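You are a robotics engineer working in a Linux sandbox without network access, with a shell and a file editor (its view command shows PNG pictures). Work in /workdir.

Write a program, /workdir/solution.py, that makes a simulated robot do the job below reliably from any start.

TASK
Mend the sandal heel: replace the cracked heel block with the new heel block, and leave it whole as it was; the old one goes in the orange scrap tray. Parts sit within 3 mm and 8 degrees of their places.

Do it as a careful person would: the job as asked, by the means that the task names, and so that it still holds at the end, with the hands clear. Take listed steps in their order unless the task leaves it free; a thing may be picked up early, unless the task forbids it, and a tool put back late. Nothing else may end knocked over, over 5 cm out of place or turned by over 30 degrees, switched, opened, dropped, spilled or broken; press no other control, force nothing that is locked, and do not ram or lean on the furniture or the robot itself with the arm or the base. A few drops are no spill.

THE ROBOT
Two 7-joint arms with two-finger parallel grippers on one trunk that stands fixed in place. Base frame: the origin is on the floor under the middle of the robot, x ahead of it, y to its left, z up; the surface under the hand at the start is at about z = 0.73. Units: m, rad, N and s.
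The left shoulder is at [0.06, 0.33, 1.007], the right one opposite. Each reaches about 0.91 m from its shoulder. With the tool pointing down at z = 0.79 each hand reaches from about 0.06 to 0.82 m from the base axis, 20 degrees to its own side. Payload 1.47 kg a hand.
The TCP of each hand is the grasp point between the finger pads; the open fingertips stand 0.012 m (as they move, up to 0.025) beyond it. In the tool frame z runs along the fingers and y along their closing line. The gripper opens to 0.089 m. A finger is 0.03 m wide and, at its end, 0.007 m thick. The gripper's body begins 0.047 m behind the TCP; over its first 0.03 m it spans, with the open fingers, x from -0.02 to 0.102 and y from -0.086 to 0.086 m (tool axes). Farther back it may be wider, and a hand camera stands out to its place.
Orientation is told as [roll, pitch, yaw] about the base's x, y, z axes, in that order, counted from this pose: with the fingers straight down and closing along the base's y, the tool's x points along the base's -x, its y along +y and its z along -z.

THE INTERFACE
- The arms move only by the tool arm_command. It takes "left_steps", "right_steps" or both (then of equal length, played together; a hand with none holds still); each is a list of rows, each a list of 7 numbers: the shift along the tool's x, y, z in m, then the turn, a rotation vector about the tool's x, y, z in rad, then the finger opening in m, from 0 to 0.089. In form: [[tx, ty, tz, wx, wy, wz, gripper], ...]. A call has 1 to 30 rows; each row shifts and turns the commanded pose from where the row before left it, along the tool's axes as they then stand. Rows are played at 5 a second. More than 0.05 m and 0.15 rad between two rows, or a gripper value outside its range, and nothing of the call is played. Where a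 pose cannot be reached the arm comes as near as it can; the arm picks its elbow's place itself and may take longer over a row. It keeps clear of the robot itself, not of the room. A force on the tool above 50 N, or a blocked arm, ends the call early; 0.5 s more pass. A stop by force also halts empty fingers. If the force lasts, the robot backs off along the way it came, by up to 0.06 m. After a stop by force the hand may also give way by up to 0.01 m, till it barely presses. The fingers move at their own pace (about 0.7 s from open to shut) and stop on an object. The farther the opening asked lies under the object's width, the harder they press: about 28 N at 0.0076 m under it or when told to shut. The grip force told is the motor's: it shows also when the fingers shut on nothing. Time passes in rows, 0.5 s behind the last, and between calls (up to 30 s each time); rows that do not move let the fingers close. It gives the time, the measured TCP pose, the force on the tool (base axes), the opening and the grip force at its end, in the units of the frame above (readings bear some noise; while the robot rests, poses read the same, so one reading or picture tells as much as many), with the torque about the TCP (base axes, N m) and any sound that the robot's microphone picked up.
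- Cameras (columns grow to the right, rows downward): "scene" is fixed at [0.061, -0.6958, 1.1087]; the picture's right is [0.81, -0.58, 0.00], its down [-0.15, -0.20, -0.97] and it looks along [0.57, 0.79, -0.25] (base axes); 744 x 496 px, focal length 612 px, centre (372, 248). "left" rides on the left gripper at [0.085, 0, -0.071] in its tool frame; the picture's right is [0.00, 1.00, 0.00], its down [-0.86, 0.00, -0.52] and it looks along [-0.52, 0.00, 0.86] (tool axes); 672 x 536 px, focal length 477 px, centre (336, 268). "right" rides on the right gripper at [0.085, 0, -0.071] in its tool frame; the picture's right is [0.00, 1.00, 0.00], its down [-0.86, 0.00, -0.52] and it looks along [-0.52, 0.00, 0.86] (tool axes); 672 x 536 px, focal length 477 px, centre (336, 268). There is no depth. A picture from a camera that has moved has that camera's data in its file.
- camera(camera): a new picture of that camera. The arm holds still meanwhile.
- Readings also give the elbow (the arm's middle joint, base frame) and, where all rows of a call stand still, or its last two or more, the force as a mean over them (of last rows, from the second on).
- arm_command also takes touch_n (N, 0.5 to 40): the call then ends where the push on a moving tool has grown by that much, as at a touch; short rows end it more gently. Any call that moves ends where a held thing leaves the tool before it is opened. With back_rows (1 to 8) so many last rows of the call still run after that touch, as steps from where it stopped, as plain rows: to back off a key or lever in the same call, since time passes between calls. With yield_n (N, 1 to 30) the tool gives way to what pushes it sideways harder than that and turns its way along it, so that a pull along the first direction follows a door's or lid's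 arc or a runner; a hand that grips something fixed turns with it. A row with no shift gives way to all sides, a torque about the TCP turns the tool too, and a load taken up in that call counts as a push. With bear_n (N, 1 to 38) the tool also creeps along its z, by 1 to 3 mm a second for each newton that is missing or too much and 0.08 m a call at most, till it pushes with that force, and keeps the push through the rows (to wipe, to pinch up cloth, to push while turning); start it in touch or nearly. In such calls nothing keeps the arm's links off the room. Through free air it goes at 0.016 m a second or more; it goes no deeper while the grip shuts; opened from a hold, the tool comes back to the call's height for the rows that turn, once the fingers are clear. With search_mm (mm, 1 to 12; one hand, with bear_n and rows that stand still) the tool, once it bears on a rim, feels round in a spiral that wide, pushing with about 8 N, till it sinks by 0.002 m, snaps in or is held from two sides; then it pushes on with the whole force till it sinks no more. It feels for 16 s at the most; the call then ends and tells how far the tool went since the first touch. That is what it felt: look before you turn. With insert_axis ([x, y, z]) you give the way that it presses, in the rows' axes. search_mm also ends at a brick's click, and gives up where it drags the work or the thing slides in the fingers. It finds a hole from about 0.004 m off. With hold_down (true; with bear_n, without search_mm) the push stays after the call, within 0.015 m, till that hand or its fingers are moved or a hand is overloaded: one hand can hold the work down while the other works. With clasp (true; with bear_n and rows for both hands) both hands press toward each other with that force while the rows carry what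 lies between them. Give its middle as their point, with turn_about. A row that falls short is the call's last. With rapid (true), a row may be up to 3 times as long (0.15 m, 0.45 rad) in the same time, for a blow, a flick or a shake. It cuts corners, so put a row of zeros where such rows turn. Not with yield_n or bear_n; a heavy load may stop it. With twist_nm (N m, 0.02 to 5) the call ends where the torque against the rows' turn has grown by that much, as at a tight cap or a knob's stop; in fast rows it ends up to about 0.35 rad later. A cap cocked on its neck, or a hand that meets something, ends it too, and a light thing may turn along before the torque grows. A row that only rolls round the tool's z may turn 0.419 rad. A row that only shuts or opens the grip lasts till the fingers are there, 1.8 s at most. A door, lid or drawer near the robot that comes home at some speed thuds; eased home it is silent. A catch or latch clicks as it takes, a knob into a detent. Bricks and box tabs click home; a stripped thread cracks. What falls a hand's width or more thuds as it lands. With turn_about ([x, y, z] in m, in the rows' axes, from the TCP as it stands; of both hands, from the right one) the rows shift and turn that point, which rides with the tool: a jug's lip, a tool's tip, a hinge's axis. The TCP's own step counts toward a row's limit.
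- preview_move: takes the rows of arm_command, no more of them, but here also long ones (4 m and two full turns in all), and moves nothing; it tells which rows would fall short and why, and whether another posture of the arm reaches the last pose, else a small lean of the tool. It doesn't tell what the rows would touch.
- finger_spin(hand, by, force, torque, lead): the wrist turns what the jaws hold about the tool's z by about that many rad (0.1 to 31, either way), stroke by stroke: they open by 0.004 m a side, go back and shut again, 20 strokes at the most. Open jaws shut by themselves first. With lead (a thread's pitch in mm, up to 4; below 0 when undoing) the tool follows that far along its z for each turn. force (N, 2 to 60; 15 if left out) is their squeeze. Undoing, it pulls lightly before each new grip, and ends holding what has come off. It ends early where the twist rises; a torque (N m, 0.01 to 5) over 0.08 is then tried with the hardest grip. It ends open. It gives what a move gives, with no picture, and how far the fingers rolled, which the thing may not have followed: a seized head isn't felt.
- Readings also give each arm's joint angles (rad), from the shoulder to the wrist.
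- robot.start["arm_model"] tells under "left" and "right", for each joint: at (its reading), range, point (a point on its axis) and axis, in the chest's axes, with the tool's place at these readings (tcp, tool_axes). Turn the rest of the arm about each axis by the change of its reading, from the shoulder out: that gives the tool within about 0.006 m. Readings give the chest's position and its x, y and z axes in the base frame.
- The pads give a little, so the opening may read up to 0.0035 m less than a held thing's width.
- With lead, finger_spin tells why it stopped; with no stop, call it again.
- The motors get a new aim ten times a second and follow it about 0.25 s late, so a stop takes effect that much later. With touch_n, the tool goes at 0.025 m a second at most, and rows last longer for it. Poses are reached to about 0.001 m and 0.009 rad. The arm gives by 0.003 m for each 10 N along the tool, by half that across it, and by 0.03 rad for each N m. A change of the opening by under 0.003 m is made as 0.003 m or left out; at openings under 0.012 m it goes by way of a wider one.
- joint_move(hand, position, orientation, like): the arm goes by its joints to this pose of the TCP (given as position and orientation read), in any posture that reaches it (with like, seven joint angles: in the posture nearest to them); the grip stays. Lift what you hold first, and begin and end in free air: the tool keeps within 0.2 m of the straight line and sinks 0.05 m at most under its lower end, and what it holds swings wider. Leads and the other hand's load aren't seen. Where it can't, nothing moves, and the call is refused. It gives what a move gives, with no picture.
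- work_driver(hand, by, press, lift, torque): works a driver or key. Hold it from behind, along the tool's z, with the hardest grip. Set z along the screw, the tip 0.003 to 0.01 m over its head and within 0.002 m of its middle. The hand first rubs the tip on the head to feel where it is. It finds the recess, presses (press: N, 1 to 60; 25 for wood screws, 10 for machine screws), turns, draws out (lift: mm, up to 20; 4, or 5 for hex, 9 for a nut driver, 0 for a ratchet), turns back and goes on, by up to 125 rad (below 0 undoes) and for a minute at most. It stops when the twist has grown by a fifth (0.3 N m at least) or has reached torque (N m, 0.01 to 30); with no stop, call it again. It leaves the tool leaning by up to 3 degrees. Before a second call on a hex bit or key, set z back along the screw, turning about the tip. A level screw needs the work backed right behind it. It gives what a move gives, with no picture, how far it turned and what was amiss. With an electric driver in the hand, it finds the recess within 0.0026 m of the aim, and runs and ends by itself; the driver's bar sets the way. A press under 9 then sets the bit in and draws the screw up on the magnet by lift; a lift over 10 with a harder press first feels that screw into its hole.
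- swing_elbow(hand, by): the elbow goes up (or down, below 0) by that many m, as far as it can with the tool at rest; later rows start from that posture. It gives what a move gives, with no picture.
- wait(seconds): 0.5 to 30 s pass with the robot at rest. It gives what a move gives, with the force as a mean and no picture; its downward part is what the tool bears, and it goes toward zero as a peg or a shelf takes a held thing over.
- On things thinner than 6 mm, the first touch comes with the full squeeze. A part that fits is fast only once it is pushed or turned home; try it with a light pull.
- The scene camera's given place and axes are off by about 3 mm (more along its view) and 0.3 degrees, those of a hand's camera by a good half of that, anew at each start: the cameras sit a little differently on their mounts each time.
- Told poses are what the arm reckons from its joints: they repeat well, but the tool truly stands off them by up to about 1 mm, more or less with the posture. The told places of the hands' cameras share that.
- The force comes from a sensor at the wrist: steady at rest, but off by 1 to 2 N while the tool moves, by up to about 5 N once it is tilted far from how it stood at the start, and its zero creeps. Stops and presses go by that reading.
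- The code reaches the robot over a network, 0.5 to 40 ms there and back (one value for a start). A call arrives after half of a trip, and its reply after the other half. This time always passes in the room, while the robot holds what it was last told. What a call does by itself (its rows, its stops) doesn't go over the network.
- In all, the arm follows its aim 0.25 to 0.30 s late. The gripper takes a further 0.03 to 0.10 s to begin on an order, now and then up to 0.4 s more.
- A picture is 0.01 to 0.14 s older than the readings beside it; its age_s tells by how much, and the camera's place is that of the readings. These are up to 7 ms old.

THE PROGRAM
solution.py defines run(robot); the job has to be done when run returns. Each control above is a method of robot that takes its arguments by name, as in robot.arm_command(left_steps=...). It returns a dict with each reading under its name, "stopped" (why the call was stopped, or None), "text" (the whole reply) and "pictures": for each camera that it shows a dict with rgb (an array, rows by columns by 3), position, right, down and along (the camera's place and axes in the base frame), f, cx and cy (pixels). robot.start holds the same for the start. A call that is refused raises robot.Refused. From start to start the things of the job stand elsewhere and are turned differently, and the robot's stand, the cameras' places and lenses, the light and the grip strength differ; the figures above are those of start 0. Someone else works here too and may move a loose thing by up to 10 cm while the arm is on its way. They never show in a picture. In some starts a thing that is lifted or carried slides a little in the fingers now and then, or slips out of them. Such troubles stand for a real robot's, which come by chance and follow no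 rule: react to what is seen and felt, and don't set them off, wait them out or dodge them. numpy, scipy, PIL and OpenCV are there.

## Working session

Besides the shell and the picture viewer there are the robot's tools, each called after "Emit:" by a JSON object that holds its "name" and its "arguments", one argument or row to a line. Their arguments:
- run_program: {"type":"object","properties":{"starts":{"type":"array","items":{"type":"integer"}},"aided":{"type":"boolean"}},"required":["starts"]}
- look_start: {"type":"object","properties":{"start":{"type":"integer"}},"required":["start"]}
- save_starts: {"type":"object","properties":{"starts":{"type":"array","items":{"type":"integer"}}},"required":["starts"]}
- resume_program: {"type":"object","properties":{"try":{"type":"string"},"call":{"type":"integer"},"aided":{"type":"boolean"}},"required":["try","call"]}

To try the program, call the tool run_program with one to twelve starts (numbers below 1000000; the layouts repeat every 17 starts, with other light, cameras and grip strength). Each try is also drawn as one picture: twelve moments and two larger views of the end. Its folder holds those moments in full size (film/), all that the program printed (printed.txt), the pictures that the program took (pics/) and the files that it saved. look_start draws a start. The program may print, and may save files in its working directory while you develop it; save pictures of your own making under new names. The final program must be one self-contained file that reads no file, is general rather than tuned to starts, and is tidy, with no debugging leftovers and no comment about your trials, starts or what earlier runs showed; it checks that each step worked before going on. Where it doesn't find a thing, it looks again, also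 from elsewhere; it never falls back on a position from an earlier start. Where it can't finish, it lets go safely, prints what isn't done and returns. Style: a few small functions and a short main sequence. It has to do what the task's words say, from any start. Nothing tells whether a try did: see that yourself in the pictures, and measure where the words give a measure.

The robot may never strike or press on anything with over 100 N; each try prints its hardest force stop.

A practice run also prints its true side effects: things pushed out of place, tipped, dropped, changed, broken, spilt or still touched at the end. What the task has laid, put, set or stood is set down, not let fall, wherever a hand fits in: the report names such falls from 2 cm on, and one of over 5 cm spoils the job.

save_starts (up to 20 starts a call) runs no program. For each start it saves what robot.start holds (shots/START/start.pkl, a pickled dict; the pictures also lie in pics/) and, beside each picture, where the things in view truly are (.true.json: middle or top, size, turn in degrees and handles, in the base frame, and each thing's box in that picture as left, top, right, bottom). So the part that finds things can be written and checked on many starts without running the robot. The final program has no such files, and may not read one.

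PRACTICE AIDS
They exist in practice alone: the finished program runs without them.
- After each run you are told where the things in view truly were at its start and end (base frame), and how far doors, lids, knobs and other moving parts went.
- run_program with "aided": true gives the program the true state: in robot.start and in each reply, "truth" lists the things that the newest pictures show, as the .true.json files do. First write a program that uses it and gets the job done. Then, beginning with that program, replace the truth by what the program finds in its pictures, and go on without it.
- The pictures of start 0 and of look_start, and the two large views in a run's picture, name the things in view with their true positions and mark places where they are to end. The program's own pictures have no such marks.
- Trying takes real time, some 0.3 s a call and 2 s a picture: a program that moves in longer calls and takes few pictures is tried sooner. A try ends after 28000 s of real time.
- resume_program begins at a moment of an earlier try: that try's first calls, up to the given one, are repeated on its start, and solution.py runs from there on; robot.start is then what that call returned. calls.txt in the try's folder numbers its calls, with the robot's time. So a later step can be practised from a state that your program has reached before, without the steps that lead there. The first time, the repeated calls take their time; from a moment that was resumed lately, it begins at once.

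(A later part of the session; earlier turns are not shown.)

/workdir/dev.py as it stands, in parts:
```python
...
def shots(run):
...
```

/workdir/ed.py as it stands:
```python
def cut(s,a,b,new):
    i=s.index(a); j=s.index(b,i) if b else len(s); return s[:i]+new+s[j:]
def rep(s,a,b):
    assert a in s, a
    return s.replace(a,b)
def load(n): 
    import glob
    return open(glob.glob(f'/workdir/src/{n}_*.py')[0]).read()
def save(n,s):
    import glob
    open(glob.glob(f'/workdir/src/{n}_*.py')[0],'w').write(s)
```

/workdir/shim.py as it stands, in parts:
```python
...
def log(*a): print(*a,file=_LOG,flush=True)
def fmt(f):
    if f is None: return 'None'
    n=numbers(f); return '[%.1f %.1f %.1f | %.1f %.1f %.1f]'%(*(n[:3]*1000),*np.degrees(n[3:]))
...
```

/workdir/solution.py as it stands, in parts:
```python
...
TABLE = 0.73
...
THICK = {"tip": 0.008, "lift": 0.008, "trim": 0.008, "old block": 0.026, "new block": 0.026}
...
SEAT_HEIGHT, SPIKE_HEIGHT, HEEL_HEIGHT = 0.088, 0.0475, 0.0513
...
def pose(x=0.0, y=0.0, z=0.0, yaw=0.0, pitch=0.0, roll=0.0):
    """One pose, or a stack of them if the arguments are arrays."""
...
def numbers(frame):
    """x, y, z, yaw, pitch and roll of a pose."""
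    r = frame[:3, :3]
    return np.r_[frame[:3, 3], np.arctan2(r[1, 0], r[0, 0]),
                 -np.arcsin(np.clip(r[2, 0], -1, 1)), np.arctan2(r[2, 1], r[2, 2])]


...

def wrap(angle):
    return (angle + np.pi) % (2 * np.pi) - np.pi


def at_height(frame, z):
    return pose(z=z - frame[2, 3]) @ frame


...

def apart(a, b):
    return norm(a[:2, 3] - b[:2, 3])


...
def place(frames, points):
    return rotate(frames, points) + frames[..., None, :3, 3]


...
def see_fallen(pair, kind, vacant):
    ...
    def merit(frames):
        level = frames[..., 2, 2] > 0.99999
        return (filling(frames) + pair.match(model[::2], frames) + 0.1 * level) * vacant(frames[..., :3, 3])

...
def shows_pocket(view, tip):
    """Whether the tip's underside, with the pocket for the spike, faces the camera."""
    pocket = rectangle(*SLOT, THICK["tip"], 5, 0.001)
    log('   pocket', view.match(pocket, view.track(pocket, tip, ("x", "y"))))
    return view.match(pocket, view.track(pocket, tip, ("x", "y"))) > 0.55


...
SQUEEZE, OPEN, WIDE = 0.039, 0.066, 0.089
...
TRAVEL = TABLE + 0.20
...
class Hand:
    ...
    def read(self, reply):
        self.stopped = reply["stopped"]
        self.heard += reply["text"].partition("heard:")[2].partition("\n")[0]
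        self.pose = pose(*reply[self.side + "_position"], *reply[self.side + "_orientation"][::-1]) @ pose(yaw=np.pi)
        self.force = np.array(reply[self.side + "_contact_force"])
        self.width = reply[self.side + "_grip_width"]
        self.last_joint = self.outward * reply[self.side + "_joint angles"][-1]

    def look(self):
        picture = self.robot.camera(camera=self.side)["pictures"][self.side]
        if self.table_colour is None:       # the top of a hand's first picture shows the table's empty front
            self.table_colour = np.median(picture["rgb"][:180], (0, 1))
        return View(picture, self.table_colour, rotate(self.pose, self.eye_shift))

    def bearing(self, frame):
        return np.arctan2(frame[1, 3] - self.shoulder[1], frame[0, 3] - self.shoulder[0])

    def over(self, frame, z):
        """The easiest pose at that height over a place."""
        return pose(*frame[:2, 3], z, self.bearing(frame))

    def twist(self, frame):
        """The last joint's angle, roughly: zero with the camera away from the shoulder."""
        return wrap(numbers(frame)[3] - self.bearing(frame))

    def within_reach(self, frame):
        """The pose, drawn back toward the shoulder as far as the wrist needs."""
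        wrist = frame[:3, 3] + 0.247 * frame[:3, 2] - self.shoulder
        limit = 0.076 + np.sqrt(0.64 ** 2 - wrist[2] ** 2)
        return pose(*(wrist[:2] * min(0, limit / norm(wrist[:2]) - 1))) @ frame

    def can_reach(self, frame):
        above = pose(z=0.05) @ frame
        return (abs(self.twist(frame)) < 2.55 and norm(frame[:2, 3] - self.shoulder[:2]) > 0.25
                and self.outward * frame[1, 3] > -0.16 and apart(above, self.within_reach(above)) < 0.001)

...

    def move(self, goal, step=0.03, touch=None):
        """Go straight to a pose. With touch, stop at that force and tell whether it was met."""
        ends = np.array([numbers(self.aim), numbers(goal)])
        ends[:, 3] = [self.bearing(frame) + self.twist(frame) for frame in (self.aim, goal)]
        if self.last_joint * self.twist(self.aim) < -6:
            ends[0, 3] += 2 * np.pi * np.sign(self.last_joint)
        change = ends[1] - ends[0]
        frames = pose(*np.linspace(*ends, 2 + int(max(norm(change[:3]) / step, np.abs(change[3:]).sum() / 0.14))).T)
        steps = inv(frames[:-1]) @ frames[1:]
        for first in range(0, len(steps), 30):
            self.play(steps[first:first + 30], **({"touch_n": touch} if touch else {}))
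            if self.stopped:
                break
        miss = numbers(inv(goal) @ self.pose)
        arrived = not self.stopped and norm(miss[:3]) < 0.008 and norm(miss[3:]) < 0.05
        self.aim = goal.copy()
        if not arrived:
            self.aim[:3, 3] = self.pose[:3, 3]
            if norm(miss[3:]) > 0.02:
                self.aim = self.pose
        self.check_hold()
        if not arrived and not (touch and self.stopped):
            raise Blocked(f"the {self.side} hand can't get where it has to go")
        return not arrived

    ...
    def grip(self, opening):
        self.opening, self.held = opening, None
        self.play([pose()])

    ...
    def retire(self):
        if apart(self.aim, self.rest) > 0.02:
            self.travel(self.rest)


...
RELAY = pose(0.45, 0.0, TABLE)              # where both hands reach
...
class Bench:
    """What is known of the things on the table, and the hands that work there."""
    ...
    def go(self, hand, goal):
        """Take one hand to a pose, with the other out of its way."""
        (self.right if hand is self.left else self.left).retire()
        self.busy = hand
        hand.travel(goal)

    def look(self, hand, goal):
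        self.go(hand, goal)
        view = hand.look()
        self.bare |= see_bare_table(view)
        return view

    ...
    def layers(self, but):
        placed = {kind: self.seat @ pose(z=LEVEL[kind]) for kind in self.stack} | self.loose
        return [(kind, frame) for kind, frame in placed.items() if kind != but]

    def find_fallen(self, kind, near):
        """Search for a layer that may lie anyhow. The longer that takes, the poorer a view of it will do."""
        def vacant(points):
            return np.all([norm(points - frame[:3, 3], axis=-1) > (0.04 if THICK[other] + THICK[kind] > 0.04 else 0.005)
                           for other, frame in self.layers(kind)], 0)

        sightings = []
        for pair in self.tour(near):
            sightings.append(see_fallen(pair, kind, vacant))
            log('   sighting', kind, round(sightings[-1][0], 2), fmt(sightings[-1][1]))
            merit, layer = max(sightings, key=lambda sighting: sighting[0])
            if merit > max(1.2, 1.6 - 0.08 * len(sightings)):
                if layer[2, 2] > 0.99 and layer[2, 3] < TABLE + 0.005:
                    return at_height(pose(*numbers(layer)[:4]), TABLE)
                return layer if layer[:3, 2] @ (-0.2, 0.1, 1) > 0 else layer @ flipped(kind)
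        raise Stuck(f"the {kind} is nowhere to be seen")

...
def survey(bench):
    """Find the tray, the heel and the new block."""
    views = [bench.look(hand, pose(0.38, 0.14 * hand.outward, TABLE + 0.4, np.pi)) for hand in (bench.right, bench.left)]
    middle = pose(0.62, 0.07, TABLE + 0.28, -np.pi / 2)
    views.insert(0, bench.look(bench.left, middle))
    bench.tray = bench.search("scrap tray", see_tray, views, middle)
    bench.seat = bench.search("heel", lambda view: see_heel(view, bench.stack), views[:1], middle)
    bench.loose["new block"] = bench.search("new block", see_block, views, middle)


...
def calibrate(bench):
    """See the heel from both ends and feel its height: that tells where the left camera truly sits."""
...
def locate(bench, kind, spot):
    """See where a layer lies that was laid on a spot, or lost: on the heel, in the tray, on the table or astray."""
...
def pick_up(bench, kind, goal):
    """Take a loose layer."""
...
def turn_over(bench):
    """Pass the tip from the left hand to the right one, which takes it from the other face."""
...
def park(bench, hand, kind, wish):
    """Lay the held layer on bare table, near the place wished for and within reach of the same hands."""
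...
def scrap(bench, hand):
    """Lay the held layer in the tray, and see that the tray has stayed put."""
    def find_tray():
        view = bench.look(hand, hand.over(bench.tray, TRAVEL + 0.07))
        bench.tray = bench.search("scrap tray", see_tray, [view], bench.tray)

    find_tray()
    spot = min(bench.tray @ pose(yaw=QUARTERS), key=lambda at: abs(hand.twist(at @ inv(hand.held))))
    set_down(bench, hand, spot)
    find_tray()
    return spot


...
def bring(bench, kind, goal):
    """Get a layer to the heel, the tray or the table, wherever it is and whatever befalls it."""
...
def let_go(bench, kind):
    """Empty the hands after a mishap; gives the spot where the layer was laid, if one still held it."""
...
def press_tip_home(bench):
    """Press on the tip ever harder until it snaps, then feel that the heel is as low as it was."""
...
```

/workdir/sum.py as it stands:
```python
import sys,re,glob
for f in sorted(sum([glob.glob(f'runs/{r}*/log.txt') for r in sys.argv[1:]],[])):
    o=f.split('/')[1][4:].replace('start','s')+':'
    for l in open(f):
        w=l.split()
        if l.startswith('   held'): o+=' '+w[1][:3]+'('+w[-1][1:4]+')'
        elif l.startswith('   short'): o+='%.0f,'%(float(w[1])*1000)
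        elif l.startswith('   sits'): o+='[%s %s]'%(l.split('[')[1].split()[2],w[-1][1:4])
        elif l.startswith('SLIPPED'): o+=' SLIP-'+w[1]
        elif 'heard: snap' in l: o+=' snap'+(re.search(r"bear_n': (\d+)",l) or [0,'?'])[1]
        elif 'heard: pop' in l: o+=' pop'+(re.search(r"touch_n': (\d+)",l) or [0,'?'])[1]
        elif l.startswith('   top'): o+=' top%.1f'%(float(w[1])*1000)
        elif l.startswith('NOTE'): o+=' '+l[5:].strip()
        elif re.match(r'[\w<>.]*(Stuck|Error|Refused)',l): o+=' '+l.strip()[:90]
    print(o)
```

Emit:
{"name": "run_program", "arguments": {
  "starts": [17,23],
  "aided": true
}}

```text
start 17: the program ran to its end; ended at 409 s after 304 calls; force stops 0; side effects: none; picture: runs/023_start17/film.png
truly, at the start (base frame, m): new heel block middle [0.738, -0.175, 0.743], turned -158.0 degrees; heel trim middle [0.61, 0.082, 0.848], turned -90.0 degrees; heel lift middle [0.61, 0.082, 0.856], turned -90.0 degrees; heel tip middle [0.61, 0.082, 0.865], turned -90.0 degrees; cracked heel block middle [0.61, 0.082, 0.831], turned -90.0 degrees; orange scrap tray top [0.57, -0.245, 0.734], turned -90.0 degrees; letter p slug middle [0.53, 0.69, 0.742], turned -90.0 degrees; letter a slug middle [0.53, 0.64, 0.742], turned -90.0 degrees; figure three slug middle [0.59, 0.69, 0.742], turned -90.0 degrees; letter a slug middle [0.59, 0.64, 0.742], turned -90.0 degrees; keeper plate middle [0.525, 0.497, 0.734], turned -90.0 degrees; figure four slug middle [0.65, 0.665, 0.742], turned -90.0 degrees; scrap tray middle [0.57, -0.245, 0.745], turned -90.0 degrees; lasted sandal middle [0.61, -0.008, 0.804], turned -90.0 degrees; type holder middle [0.671, 0.497, 0.753], turned -90.0 degrees; heeling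 cradle middle [0.61, -0.005, 0.777], turned -90.0 degrees
truly, at the end (base frame, m): new heel block middle [0.61, 0.083, 0.831], turned -90.0 degrees; heel trim middle [0.611, 0.082, 0.848], turned -90.0 degrees; heel lift middle [0.611, 0.083, 0.856], turned -90.0 degrees; heel tip middle [0.61, 0.083, 0.865], turned -89.0 degrees; cracked heel block middle [0.568, -0.248, 0.747], turned -1.0 degrees; orange scrap tray top [0.57, -0.245, 0.734], turned -90.0 degrees; figure seven slug middle [0.53, 0.355, 0.742], turned -90.0 degrees; keeper plate middle [0.525, 0.497, 0.734], turned -90.0 degrees; letter i slug middle [0.53, 0.305, 0.742], turned -90.0 degrees; letter r slug middle [0.59, 0.355, 0.742], turned -90.0 degrees; letter l slug middle [0.59, 0.305, 0.742], turned -90.0 degrees; type holder middle [0.671, 0.497, 0.753], turned -90.0 degrees; scrap tray middle [0.57, -0.245, 0.745], turned -90.0 degrees; letter a slug middle [0.53, 0.64, 0.742], turned -90.0 degrees; thumb nut middle [0.655, 0.36, 0.738], turned 180.0 degrees; thumb nut middle [0.655, 0.3, 0.738], turned 180.0 degrees

start 23: the program ran to its end; ended at 426 s after 307 calls; force stops 0; side effects: none; picture: runs/023_start23/film.png
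truly, at the start (base frame, m): new heel block middle [0.603, 0.241, 0.743], turned -50.0 degrees; heel trim middle [0.61, 0.132, 0.848], turned -90.0 degrees; heel lift middle [0.61, 0.132, 0.856], turned -90.0 degrees; heel tip middle [0.61, 0.132, 0.865], turned -90.0 degrees; cracked heel block middle [0.61, 0.132, 0.831], turned -90.0 degrees; orange scrap tray top [0.57, -0.195, 0.734], turned -90.0 degrees; letter i slug middle [0.53, 0.355, 0.742], turned -90.0 degrees; lasted sandal middle [0.61, 0.042, 0.804], turned -90.0 degrees; figure seven slug middle [0.53, 0.405, 0.742], turned -90.0 degrees; scrap tray middle [0.57, -0.195, 0.745], turned -90.0 degrees; letter l slug middle [0.59, 0.355, 0.742], turned -90.0 degrees; letter r slug middle [0.59, 0.405, 0.742], turned -90.0 degrees; heeling cradle middle [0.61, 0.045, 0.777], turned -90.0 degrees; thumb nut middle [0.655, 0.35, 0.738], turned 180.0 degrees
truly, at the end (base frame, m): new heel block middle [0.611, 0.133, 0.831], turned -90.0 degrees; heel trim middle [0.611, 0.133, 0.848], turned -90.0 degrees; heel lift middle [0.61, 0.133, 0.856], turned -90.0 degrees; heel tip middle [0.61, 0.133, 0.865], turned -89.0 degrees; cracked heel block middle [0.569, -0.194, 0.747], turned 1.0 degrees; orange scrap tray top [0.57, -0.195, 0.734], turned -90.0 degrees; figure seven slug middle [0.53, 0.405, 0.742], turned -90.0 degrees; letter i slug middle [0.53, 0.355, 0.742], turned -90.0 degrees; keeper plate middle [0.525, 0.547, 0.734], turned -90.0 degrees; letter r slug middle [0.59, 0.405, 0.742], turned -90.0 degrees; letter l slug middle [0.59, 0.355, 0.742], turned -90.0 degrees; thumb nut middle [0.655, 0.41, 0.738], turned 180.0 degrees; type holder middle [0.671, 0.547, 0.753], turned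 -90.0 degrees; thumb nut middle [0.655, 0.35, 0.738], turned 180.0 degrees; scrap tray middle [0.57, -0.195, 0.745], turned -90.0 degrees
```

```bash
cd /workdir && cat > exp_slip.py <<'E'
_mount=mount; _done=set(); _rng=None
KINDS=('new block','trim','lift','tip')
def mount(bench,kind):
    global _rng
    L=bench.left
    if _rng is None: _rng=np.random.default_rng(int(L.robot.start['left_position'][0]*1e4+L.robot.start['left_position'][1]*1e5))
    if kind in KINDS and kind not in _done:
        _done.add(kind)
        clear = pose(z=SPIKE_HEIGHT + 0.02) @ inv(L.held)
        g=at_height(bench.seat@pose(*(-0.03 * clear[:2, 0])) @ clear,TRAVEL)
        d=L.pose[:2,3]-g[:2,3]; g=pose(*(d/norm(d)*max(0,_rng.uniform(-0.04,0.06))))@g
        bench.go(L,g); log('NOTE drop',kind[:3],np.round((inv(bench.seat)@L.pose@L.held)[:2,3]*1000))
        L.grip(0.058); L.grip(SQUEEZE); raise Slipped
    return _mount(bench,kind)
E
cat src/*.py shim.py exp_slip.py > solution.py
```

```text
(no output)
```

Emit:
{"name": "run_program", "arguments": {
  "starts": [20,22,24,25],
  "aided": true
}}

```text
start 20: the program ran to its end; ended at 629 s after 397 calls; force stops 0; side effects: none; picture: runs/024_start20/film.png
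truly, at the start (base frame, m): new heel block middle [0.398, 0.127, 0.743], turned 169.0 degrees; heel trim middle [0.66, 0.082, 0.848], turned -90.0 degrees; heel lift middle [0.66, 0.082, 0.856], turned -90.0 degrees; heel tip middle [0.66, 0.082, 0.865], turned -90.0 degrees; cracked heel block middle [0.66, 0.082, 0.831], turned -90.0 degrees; orange scrap tray top [0.62, -0.245, 0.734], turned -90.0 degrees; letter i slug middle [0.58, 0.305, 0.742], turned -90.0 degrees; scrap tray middle [0.62, -0.245, 0.745], turned -90.0 degrees; lasted sandal middle [0.66, -0.008, 0.804], turned -90.0 degrees; figure seven slug middle [0.58, 0.355, 0.742], turned -90.0 degrees; letter l slug middle [0.64, 0.305, 0.742], turned -90.0 degrees; letter r slug middle [0.64, 0.355, 0.742], turned -90.0 degrees; heeling cradle middle [0.66, -0.005, 0.777], turned -90.0 degrees
truly, at the end (base frame, m): new heel block middle [0.66, 0.06, 0.843], turned 53.0 degrees; heel trim middle [0.501, 0.261, 0.734], turned -90.0 degrees; heel lift middle [0.498, 0.071, 0.734], turned -90.0 degrees; heel tip middle [0.5, 0.161, 0.734], turned -90.0 degrees; cracked heel block middle [0.617, -0.247, 0.747], turned 0.0 degrees; figure seven slug middle [0.58, 0.355, 0.742], turned -90.0 degrees; keeper plate middle [0.575, 0.497, 0.734], turned -90.0 degrees; letter i slug middle [0.58, 0.305, 0.742], turned -90.0 degrees; letter r slug middle [0.64, 0.355, 0.742], turned -90.0 degrees; letter l slug middle [0.64, 0.305, 0.742], turned -90.0 degrees; scrap tray middle [0.62, -0.245, 0.745], turned -90.0 degrees; type holder middle [0.721, 0.497, 0.753], turned -90.0 degrees; thumb nut middle [0.705, 0.36, 0.738], turned 180.0 degrees; thumb nut middle [0.705, 0.3, 0.738], turned 180.0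 degrees
Stopped: the new block can't be brought to the heel. Not done: new block to the heel, trim to the heel, lift to the heel, tip to the heel, tip pressed home.

start 22: the program ran to its end; ended at 559 s after 395 calls; force stops 0; side effects: none; picture: runs/024_start22/film.png
truly, at the start (base frame, m): new heel block middle [0.712, 0.158, 0.743], turned 101.0 degrees; heel trim middle [0.61, 0.132, 0.848], turned -90.0 degrees; heel lift middle [0.61, 0.132, 0.856], turned -90.0 degrees; heel tip middle [0.61, 0.132, 0.865], turned -90.0 degrees; cracked heel block middle [0.61, 0.132, 0.831], turned -90.0 degrees; orange scrap tray top [0.57, -0.195, 0.734], turned -90.0 degrees; scrap tray middle [0.57, -0.195, 0.745], turned -90.0 degrees; lasted sandal middle [0.61, 0.042, 0.804], turned -90.0 degrees; heeling cradle middle [0.61, 0.045, 0.777], turned -90.0 degrees
truly, at the end (base frame, m): new heel block middle [0.611, 0.132, 0.831], turned -90.0 degrees; heel trim middle [0.611, 0.133, 0.848], turned -91.0 degrees; heel lift middle [0.611, 0.133, 0.856], turned -90.0 degrees; heel tip middle [0.61, 0.133, 0.865], turned -89.0 degrees; cracked heel block middle [0.568, -0.198, 0.747], turned 0.0 degrees; orange scrap tray top [0.57, -0.195, 0.734], turned -90.0 degrees; figure seven slug middle [0.53, 0.405, 0.742], turned -90.0 degrees; letter i slug middle [0.53, 0.355, 0.742], turned -90.0 degrees; letter r slug middle [0.59, 0.405, 0.742], turned -90.0 degrees; keeper plate middle [0.525, 0.547, 0.734], turned -90.0 degrees; letter l slug middle [0.59, 0.355, 0.742], turned -90.0 degrees; thumb nut middle [0.655, 0.41, 0.738], turned 180.0 degrees; type holder middle [0.671, 0.547, 0.753], turned -90.0 degrees; thumb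 nut middle [0.655, 0.35, 0.738], turned 180.0 degrees; scrap tray middle [0.57, -0.195, 0.745], turned -90.0 degrees

start 24: the program ran to its end; ended at 279 s after 190 calls; force stops 0; side effects: wj slug was pushed out of place; picture: runs/024_start24/film.png
truly, at the start (base frame, m): new heel block middle [0.587, 0.244, 0.743], turned 75.0 degrees; heel trim middle [0.61, 0.132, 0.848], turned -90.0 degrees; heel lift middle [0.61, 0.132, 0.856], turned -90.0 degrees; heel tip middle [0.61, 0.132, 0.865], turned -90.0 degrees; cracked heel block middle [0.61, 0.132, 0.831], turned -90.0 degrees; orange scrap tray top [0.57, -0.195, 0.734], turned -90.0 degrees; lasted sandal middle [0.61, 0.042, 0.804], turned -90.0 degrees
truly, at the end (base frame, m): new heel block middle [0.548, 0.359, 0.754], turned -12.0 degrees; heel trim middle [0.45, 0.111, 0.734], turned -90.0 degrees; heel lift middle [0.45, 0.313, 0.734], turned -90.0 degrees; heel tip middle [0.45, 0.212, 0.734], turned -90.0 degrees; letter i slug middle [0.51, 0.378, 0.742], turned -47.0 degrees; figure seven slug middle [0.53, 0.405, 0.742], turned -90.0 degrees; keeper plate middle [0.525, 0.547, 0.734], turned -90.0 degrees; letter r slug middle [0.59, 0.405, 0.742], turned -90.0 degrees; letter l slug middle [0.591, 0.355, 0.742], turned -89.0 degrees; thumb nut middle [0.655, 0.41, 0.738], turned 180.0 degrees; type holder middle [0.671, 0.547, 0.753], turned -90.0 degrees; thumb nut middle [0.655, 0.35, 0.738], turned 180.0 degrees; scrap tray middle [0.57, -0.195, 0.745], turned -90.0 degrees; letter a slug middle [0.53, 0.69, 0.742], turned -90.0 degrees; letter a slug middle [0.59, 0.69, 0.742], turned -90.0 degrees
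Stopped: there is no room to take the new block. Not done: new block to the heel, trim to the heel, lift to the heel, tip to the heel, tip pressed home.

start 25: the program ran to its end; ended at 670 s after 442 calls; force stops 0; side effects: none; picture: runs/024_start25/film.png
truly, at the start (base frame, m): new heel block middle [0.461, 0.21, 0.743], turned 138.0 degrees; heel trim middle [0.61, 0.132, 0.848], turned -90.0 degrees; heel lift middle [0.61, 0.132, 0.856], turned -90.0 degrees; heel tip middle [0.61, 0.132, 0.865], turned -90.0 degrees; cracked heel block middle [0.61, 0.132, 0.831], turned -90.0 degrees; orange scrap tray top [0.57, -0.195, 0.734], turned -90.0 degrees; lasted sandal middle [0.61, 0.042, 0.804], turned -90.0 degrees; scrap tray middle [0.57, -0.195, 0.745], turned -90.0 degrees; heeling cradle middle [0.61, 0.045, 0.777], turned -90.0 degrees; letter i slug middle [0.53, 0.355, 0.742], turned -90.0 degrees; figure seven slug middle [0.53, 0.405, 0.742], turned -90.0 degrees
truly, at the end (base frame, m): heel trim middle [0.53, 0.281, 0.734], turned -90.0 degrees; heel lift middle [0.379, 0.152, 0.734], turned -90.0 degrees; heel tip middle [0.39, 0.282, 0.734], turned -90.0 degrees; cracked heel block middle [0.567, -0.199, 0.747], turned 0.0 degrees; letter i slug middle [0.53, 0.355, 0.742], turned -90.0 degrees; letter r slug middle [0.59, 0.405, 0.742], turned -90.0 degrees; letter l slug middle [0.59, 0.355, 0.742], turned -90.0 degrees; thumb nut middle [0.655, 0.41, 0.738], turned 180.0 degrees; thumb nut middle [0.655, 0.35, 0.738], turned 180.0 degrees; scrap tray middle [0.57, -0.195, 0.745], turned -90.0 degrees
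Stopped: the new block is nowhere to be seen. Not done: new block to the heel, trim to the heel, lift to the heel, tip to the heel, tip pressed home.
```

```bash
cd /workdir && python3 sum.py 024; for s in 20 24 25; do echo == $s; grep -A400 "^NOTE" runs/024_start$s/log.txt | grep "^SLIPPED\|^   \|^NOTE\|STOP" | sed 's/ F \[/ F[/; s/ el .* j7 [-0-9.]*//' | cut -c1-170 | head -24; grep -A12 "^NOTE" runs/024_start$s/log.txt | grep -o "new \[[^ ]*" | head -1; done
```

```text
s20: pop15 SLIP-old drop new [29.  1.] SLIP-new[1.8 .41] SLIP-new[0.7 .40] SLIP-new[2.3 .41] SLIP-new[2.1 .40] SLIP-new[1.7 .41] SLIP-new[2.1 .41] SLIP-new[2.2 .40] SLIP-new[2.1 .41] SLIP-new[1.0 .41] SLIP-new[2.3 .40] SLIP-new[2.3 .40] SLIP-new[1.6 .40] <run_path>.Stuck: the new block can't be brought to the heel
s22: pop15 drop new [30.  0.] SLIP-new[2.8 .18] new(.84)37,22,7,-0,[-0.1 .90] drop tri [-30.  -1.] SLIP-trim[0.7 .34] tri(.89)11,-0,[-0.3 .87] drop lif [-28.  -8.] SLIP-lift[-8.4 .83] lif(.81)3,-0,[0.6 .88] drop tip [-42. -42.] SLIP-tip tip(.81)1,[1.1 .96] snap32 top-0.1
s24: pop15 drop new [-54.  -5.] SLIP-new <run_path>.Stuck: there is no room to take the new block
s25: pop15 drop new [ 17. -17.] SLIP-new[3.1 .17] SLIP-new SLIP-new SLIP-new SLIP-new <run_path>.Stuck: the new block is nowhere to be seen
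== 20
NOTE drop new [29.  1.]
SLIPPED new block Slipped()
   sits new block [-1.3 5.9 1.8 | -0.1 -0.0 0.0] 0.4162715965843982
   sighting new block 1.48 [660.5 73.9 843.1 | 51.9 -83.0 40.1]
   sighting new block 1.77 [660.5 74.1 843.2 | 56.6 -83.4 35.2]
   grip new block left [17.7 0.0 36.5 | 180.0 -45.8 0.0] 0.015
SLIPPED new block Blocked("the left hand can't get where it has to go")
   sits new block [-2.0 6.2 0.7 | -0.4 -0.0 0.0] 0.40811623605205477
   sighting new block 1.48 [661.3 48.3 846.5 | 50.3 -83.0 -138.4]
   sighting new block 1.78 [661.4 48.2 845.6 | 56.0 -83.4 -144.2]
   grip new block left [17.7 0.0 36.5 | 180.0 -45.8 0.0] 0.015
SLIPPED new block Blocked("the left hand can't get where it has to go")
   sits new block [-1.0 6.1 2.3 | -0.6 -0.0 0.0] 0.41770792490432973
   sighting new block 1.47 [660.4 74.0 843.6 | 51.1 -82.9 40.8]
   sighting new block 1.75 [660.5 74.1 843.1 | 56.2 -83.4 35.6]
   grip new block left [17.7 0.0 36.5 | 180.0 -45.8 0.0] 0.015
SLIPPED new block Blocked("the left hand can't get where it has to go")
   sits new block [-1.1 5.7 2.1 | -0.5 -0.0 0.0] 0.4029075211306498
   sighting new block 1.46 [660.4 73.9 843.2 | 53.7 -83.1 38.2]
   sighting new block 1.78 [661.4 48.0 846.1 | 55.4 -83.4 -143.6]
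   grip new block left [17.7 0.0 36.5 | 180.0 -45.8 0.0] 0.015
SLIPPED new block Blocked("the left hand can't get where it has to go")
   sits new block [-1.5 5.7 1.7 | -0.2 -0.0 0.0] 0.41948165601092696
   sighting new block 1.46 [661.4 48.0 845.8 | 53.7 -83.2 -141.8]
new [29.
== 24
NOTE drop new [-54.  -5.]
SLIPPED new block Slipped()
   sighting new block 1.26 [550.6 370.3 752.1 | 156.1 89.4 -102.3]
   sighting new block 0.49 [587.8 317.2 780.6 | -177.0 32.2 68.8]
   sighting new block 1.31 [550.8 372.2 749.1 | -131.3 89.5 -29.6]
   sighting new block 0.75 [841.3 137.7 867.3 | 74.7 -18.0 -69.8]
    bring(bench, *to_do[0])
    ~~~~~^^^^^^^^^^^^^^^^^^
    hand = unstack(bench, kind) if kind in bench.stack else pick_up(bench, kind, goal)
                                                            ~~~~~~~^^^^^^^^^^^^^^^^^^^
    hand, grip = choose_grip(bench, kind, goal)
                 ~~~~~~~~~~~^^^^^^^^^^^^^^^^^^^
    raise Stuck(f"there is no room to take the {kind}")
new [-54.
== 25
NOTE drop new [ 17. -17.]
SLIPPED new block Slipped()
   sits new block [1.3 0.1 3.1 | 0.7 -0.0 0.0] 0.1798787748591249
   sighting new block 0.73 [527.8 290.3 714.6 | -105.2 31.1 -21.2]
   sighting new block 0.48 [533.6 257.1 733.4 | -29.4 -71.8 -59.0]
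   sighting new block 1.03 [528.2 279.6 719.2 | -88.3 6.5 -8.9]
   sighting new block 0.79 [512.0 286.3 733.7 | -105.0 19.6 -75.6]
   sighting new block 0.86 [579.4 -177.3 781.3 | -9.1 12.8 93.4]
   sighting new block 0.61 [488.9 -178.7 731.1 | -39.3 80.2 -40.5]
   sighting new block 0.68 [623.4 63.0 753.7 | -137.8 32.1 39.5]
   sighting new block 1.01 [533.3 280.5 711.6 | -90.2 2.3 2.0]
   sighting new block 1.12 [532.3 280.1 713.1 | -90.1 -0.0 0.0]
   sighting new block 1.2 [531.7 279.5 713.1 | -90.0 -0.0 0.0]
   grip new block left [10.0 0.0 34.8 | 0.0 -0.0 0.0] 0.015
   pick new block [531.6 271.8 728.8 | -90.0 -0.0 0.0] 0.2890648496182749
SLIPPED new block Slipped()
   sighting new block 1.16 [531.8 279.2 712.0 | -90.0 -0.0 0.0]
   sighting new block 1.21 [531.7 279.5 712.3 | -90.1 -0.0 0.0]
   sighting new block 1.11 [532.2 279.6 711.9 | -89.9 -0.0 0.0]
   sighting new block 0.91 [525.7 282.4 724.0 | -88.5 15.1 -15.8]
   sighting new block 0.69 [541.0 250.8 754.7 | -7.1 -66.5 -78.6]
   grip new block left [10.0 0.0 34.8 | 180.0 -0.0 0.0] 0.015
   pick new block [533.5 286.2 726.5 | -89.7 -0.0 0.0] 0.395060563013573
SLIPPED new block Slipped()
new [
```

```bash
cd /workdir && grep -A32 "^NOTE" runs/024_start20/log.txt | tail -12 | cut -c1-230; grep "PIC" runs/024_start25/log.txt | grep -o "^[0-9]* \|new \[[^ ]*" | tr '\n' ' ' | cut -c1-900; python3 - <<'E'
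from dev import *
ims=[]
for r in (20,24,25):
    S=[s for s in shots(f'runs/024_start{r}') if 'tour' in s['who']]
    ims.append([np.array(Image.open(s['file']+'.png').convert('RGB')) for s in (S[0],S[3])])
Image.fromarray(np.hstack([np.vstack(i) for i in ims])).resize((1512,804)).save('o.png')
E
```

```text
207 PIC left bring>locate>find_fallen>tour>look>look new [660,60,843]/53/95 trim[501,261,734]/-90/0 lift[498,71,734]/-90/0 tip[500,161,734]/-90/0 crac[617,-247,747]/0/0 last[660,-7,804]/-90/0 scra[620,-245,745]/-90/0
   sighting new block 1.77 [660.5 74.1 843.2 | 56.6 -83.4 35.2]
   grip new block left [17.7 0.0 36.5 | 180.0 -45.8 0.0] 0.015
208 t309 L bring>pick_up>look>go>travel>move 26  [0.6444, 0.0481, 0.9609] [-0.041, -0.195, -2.77] F [-0.3, 0.2, 0.0] w 0.066 el 1.11 j7 0.815  ['left hand out of reach, approached as far as the arm can: row 12 (row 12: the arm is 
SLIPPED new block Blocked("the left hand can't get where it has to go")
209 t310 L bring>let_go>grip 1  [0.644, 0.0479, 0.9606] [-0.043, -0.197, -2.761] F [-0.5, 0.2, 0.1] w 0.0665 el 1.11 j7 0.822  
210 t314 L locate>sits_on_heel>look>go>travel>move 16  [0.6594, 0.0722, 0.93] [0.0, 0.003, 1.58] F [-0.6, -0.1, 0.3] w 0.0665 el 1.2 j7 -1.051  
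211 t314 L bring>locate>sits_on_heel>look>go>travel 0 {'hand': 'left', 'by': 0.3} [0.6592, 0.0721, 0.9298] [0.002, 0.003, 1.583] F [-0.6, 0.0, 0.3] w 0.0665 el 1.2 j7 -1.047  ['left hand out of reach, approached as far as the arm 
212 PIC left bring>locate>sits_on_heel>look>look new [660,60,843]/53/95 trim[501,261,734]/-90/0 lift[498,71,734]/-90/0 tip[500,161,734]/-90/0 crac[617,-247,747]/0/0 last[660,-7,804]/-90/0 scra[620,-245,745]/-90/0
   sits new block [-2.0 6.2 0.7 | -0.4 -0.0 0.0] 0.40811623605205477
213 t317 L find_fallen>tour>look>go>travel>move 11  [0.612, 0.0372, 0.9874] [0.005, 0.3, 2.698] F [-0.9, -0.5, 0.7] w 0.066 el 1.27 j7 0.105  
214 t318 L bring>locate>find_fallen>tour>look>go>travel 0 {'hand': 'left', 'by': 0.3} [0.6122, 0.0372, 0.9873] [0.003, 0.3, 2.696] F [-0.7, -0.5, 0.6] w 0.0665 el 1.27 j7 0.101  ['left hand out of reach, approached as far as the a
5  new [461,210,743]/138/0 10  new [461,210,743]/138/0 13  new [461,210,743]/138/0 16  new [461,210,743]/138/0 19  new [461,210,743]/138/0 28  new [461,210,743]/138/0 52  new [461,210,743]/138/0 56  new [461,210,743]/138/0 71  new [461,210,743]/138/0 75  new [461,210,743]/138/0 90  new [461,210,743]/138/0 94  new [461,210,743]/138/0 110  new [461,210,743]/138/0 117  new [461,210,743]/138/0 127  new [461,210,743]/138/0 138  new [461,210,743]/138/0 139  new [461,210,743]/138/0 145  new [461,210,743]/138/0 161  new [181,140,748]/109/13 164  new [181,140,748]/109/13 167  new [181,140,748]/109/13 170  new [181,140,748]/109/13 173  new [182,140,748]/109/13 176  new [182,140,748]/110/13 179  new [182,140,748]/109/13 182  new [183,140,748]/109/13 185  new [183,140,748]/109/13 188  new [183,140,748]/110/12 191  new [184,140,748]/110/12 194  new [184,140,748]/110/12 197  new [184,140,748]/110/12 2
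```

View /workdir/o.png

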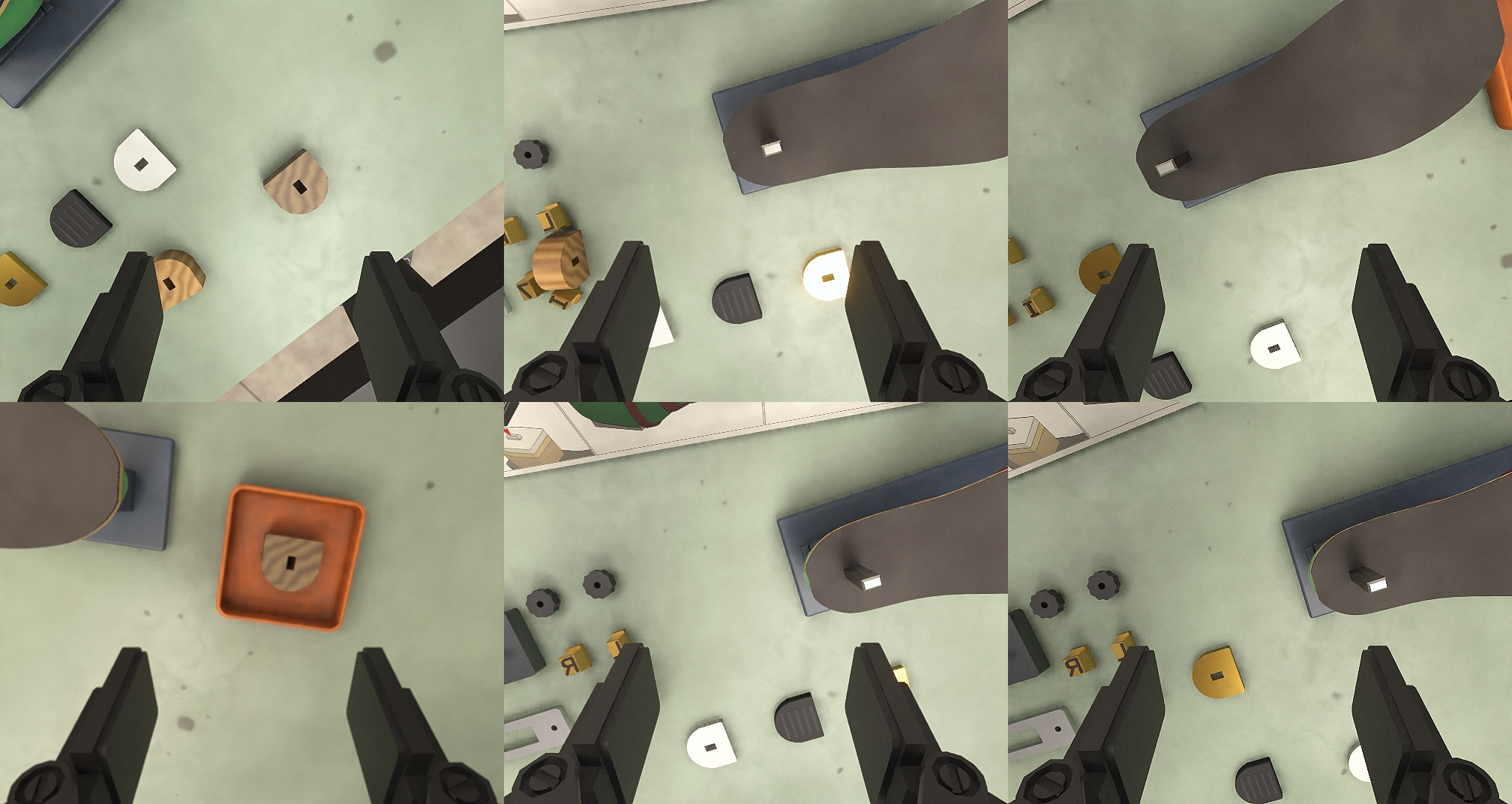

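```bash
cd /workdir && grep -B1 "^SLIPPED new block Blocked" runs/024_start20/log.txt | grep -v "^SL\|^--" | head -3 | cut -c1-700; grep "   grip new" runs/024_start20/log.txt | sort | uniq -c; python3 - <<'E'
import pickle,numpy as np
s=pickle.load(open('/workdir/shots/0/start.pkl','rb'))
for h in('left','right'):
  m=s['arm_model'][h]
  for k in m: print(h,k,np.round(m[k],3).tolist())
E
```

```text
208 t309 L bring>pick_up>look>go>travel>move 26  [0.6444, 0.0481, 0.9609] [-0.041, -0.195, -2.77] F [-0.3, 0.2, 0.0] w 0.066 el 1.11 j7 0.815  ['left hand out of reach, approached as far as the arm can: row 12 (row 12: the arm is stretched; short by 0.003 m and 0.087 rad)']
225 t338 L bring>pick_up>look>go>travel>move 26  [0.6431, 0.0474, 0.9619] [-0.046, -0.194, -2.77] F [-0.2, 0.2, -0.3] w 0.0665 el 1.11 j7 0.812  ['left hand out of reach, approached as far as the arm can: row 12 (row 12: the arm is stretched; short by 0.004 m and 0.105 rad)']
242 t366 L bring>pick_up>look>go>travel>move 26  [0.644, 0.0459, 0.9622] [-0.042, -0.188, -2.775] F [-0.6, 0.2, 0.1] w 0.066 el 1.1 j7 0.82  ['left hand out of reach, approached as far as the arm can: row 12 (row 12: the arm is stretched; short by 0.004 m and 0.105 rad)']
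      1    grip new block left [10.0 0.0 34.8 | 180.0 -0.0 0.0] 0.015
     11    grip new block left [17.7 0.0 36.5 | 180.0 -45.8 0.0] 0.015
left at [0.971, -0.449, -0.325, 2.015, -0.139, 1.555, -2.462]
left range [[-3.054, 3.054], [-2.025, 2.059], [-3.054, 3.054], [-0.052, 3.159], [-3.054, 3.054], [-1.658, 3.107], [-3.054, 3.054]]
left point [[0.06, 0.33, 0.0], [0.06, 0.33, 0.0], [-0.012, 0.435, 0.264], [0.027, 0.407, 0.286], [0.302, 0.2, 0.357], [0.302, 0.2, 0.357], [0.361, 0.152, 0.26]]
left axis [[0.0, 0.0, -1.0], [0.826, 0.564, 0.0], [0.245, -0.358, -0.901], [0.62, 0.772, -0.138], [-0.778, 0.628, 0.016], [0.628, 0.778, 0.001], [-0.0, -0.001, 1.0]]Traceback (most recent call last):
  File "<stdin>", line 5, in <module>
    return _wrapfunc(a, 'round', decimals=decimals, out=out)
    return _wrapit(obj, method, *args, **kwds)
    result = getattr(arr, method)(*args, **kwds)
numpy._core._exceptions._UFuncOutputCastingError: Cannot cast ufunc 'multiply' output from dtype('float64') to dtype('bool') with casting rule 'same_kind'
```

```bash
cd /workdir && python3 - <<'E'
from ed import *
s=load('c')
s=cut(s,"    def twist(self","    def within_reach",'''    def wrist(self, frame):
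        """The last three joints' angles, roughly, counted from the easiest pose."""
        return numbers(inv(frame) @ self.over(frame, 0))[3:]

    def twist(self, frame):
        return abs(self.wrist(frame)[0])

''')
s=rep(s,'''"""The easiest pose at that height over a place."""''','''"""The easiest pose at that height over a place: upright, with the camera away from the shoulder."""''')
s=rep(s,"abs(self.twist(frame)) < 2.55","self.twist(frame) < 2.55")
s=cut(s,"    def move(self","        for first in range",'''    def path(self, goal, step):
        """Steps along a straight line to a pose, turning the way that the last joint has room for."""
        ends = np.array([[*frame[:3, 3], self.bearing(frame), *self.wrist(frame)] for frame in (self.aim, goal)])
        if self.last_joint * ends[0, 4] < -6:
            ends[0, 4] += 2 * np.pi * np.sign(self.last_joint)
        change = ends[1] - ends[0]
        values = np.linspace(*ends, 2 + int(max(norm(change[:3]) / step, np.abs(change[3:]).sum() / 0.14))).T
        frames = pose(*values[:4]) @ inv(pose(0, 0, 0, *values[4:]))
        return inv(frames[:-1]) @ frames[1:]

    def move(self, goal, step=0.03, touch=None):
        """Go straight to a pose. With touch, stop at that force and tell whether it was met."""
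        steps = self.path(goal, step)
''')
s=rep(s,"self.last_joint = self.outward * reply","self.last_joint = -self.outward * reply")
save('c',s)
s=load('a')
s=cut(s,"def wrap(","def at_height","")
s=rep(s,"def apart(",'''def middle(kind, frames):
    return frames[..., :3, 3] + frames[..., :3, 2] * THICK[kind] / 2


def apart(''')
save('a',s)
s=load('b')
s=rep(s,"vacant(frames[..., :3, 3])","vacant(middle(kind, frames))")
save('b',s)
s=load('d')
s=cut(s,"            return np.all([norm(points","        sightings = []",'''            free = points[..., 2] > TABLE + THICK[kind] / 2 - 0.005
            for other, frame in self.layers(kind):
                least = 0.04 if "block" in kind and "block" in other else (THICK[kind] + THICK[other]) / 2 - 0.003
                free &= norm(points - middle(other, frame), axis=-1) > least
            return free

''')
save('d',s)
s=load('e')
s=rep(s,"abs(hand.twist(at @ inv(hand.held)))","hand.twist(at @ inv(hand.held))")
s=s.replace("middle = pose(0.62","centre = pose(0.62").replace("bench.left, middle)","bench.left, centre)").replace("views, middle)","views, centre)").replace("views[:1], middle)","views[:1], centre)")
save('e',s)
E
grep -n "wrap" src/*.py
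cat > exp_flip.py <<'E'
def _run(robot):
    bench=Bench(robot); survey(bench); calibrate(bench); L=bench.left
    log('   calib', fmt(bench.seat), bench.left.eye_shift)
    bring(bench,'tip','table')
    while True:
        try: pick_up(bench,'tip','heel'); break
        except Slipped: locate(bench,'tip',let_go(bench,'tip'))
    shows_pocket(L.look(), L.pose @ L.held)
    h=turn_over(bench); robot.camera(camera='scene')
    locate(bench,'tip',park(bench,h,'tip',RELAY))
    bring(bench,'tip','heel'); press_tip_home(bench); L.retire()
E
cat src/*.py shim.py exp_flip.py > solution.py
```

```text
(no output)
```

Emit:
{"name": "run_program", "arguments": {
  "starts": [19],
  "aided": true
}}

```text
start 19: the program ran to its end; ended at 301 s after 182 calls; force stops 0; side effects: none; picture: runs/025_start19/film.png
truly, at the start (base frame, m): new heel block middle [0.536, 0.259, 0.743], turned 115.0 degrees; heel trim middle [0.61, 0.133, 0.848], turned -90.0 degrees; heel lift middle [0.61, 0.133, 0.856], turned -90.0 degrees; heel tip middle [0.61, 0.133, 0.865], turned -90.0 degrees; cracked heel block middle [0.61, 0.132, 0.831], turned -90.0 degrees; orange scrap tray top [0.57, -0.195, 0.734], turned -90.0 degrees; scrap tray middle [0.57, -0.195, 0.745], turned -90.0 degrees; lasted sandal middle [0.61, 0.042, 0.804], turned -90.0 degrees; heeling cradle middle [0.61, 0.045, 0.777], turned -90.0 degrees
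truly, at the end (base frame, m): new heel block middle [0.536, 0.259, 0.743], turned 115.0 degrees; heel trim middle [0.61, 0.133, 0.848], turned -90.0 degrees; heel lift middle [0.61, 0.133, 0.856], turned -90.0 degrees; heel tip middle [0.61, 0.133, 0.865], turned -89.0 degrees; cracked heel block middle [0.61, 0.133, 0.831], turned -90.0 degrees; figure seven slug middle [0.53, 0.405, 0.742], turned -90.0 degrees; letter i slug middle [0.53, 0.355, 0.742], turned -90.0 degrees; keeper plate middle [0.525, 0.547, 0.734], turned -90.0 degrees; letter r slug middle [0.59, 0.405, 0.742], turned -90.0 degrees; letter l slug middle [0.59, 0.355, 0.742], turned -90.0 degrees; thumb nut middle [0.655, 0.41, 0.738], turned -180.0 degrees; type holder middle [0.671, 0.547, 0.753], turned -90.0 degrees; thumb nut middle [0.655, 0.35, 0.738], turned -180.0 degrees; scrap tray middle [0.57, -0.195, 0.745], turned -90.0 degrees
```

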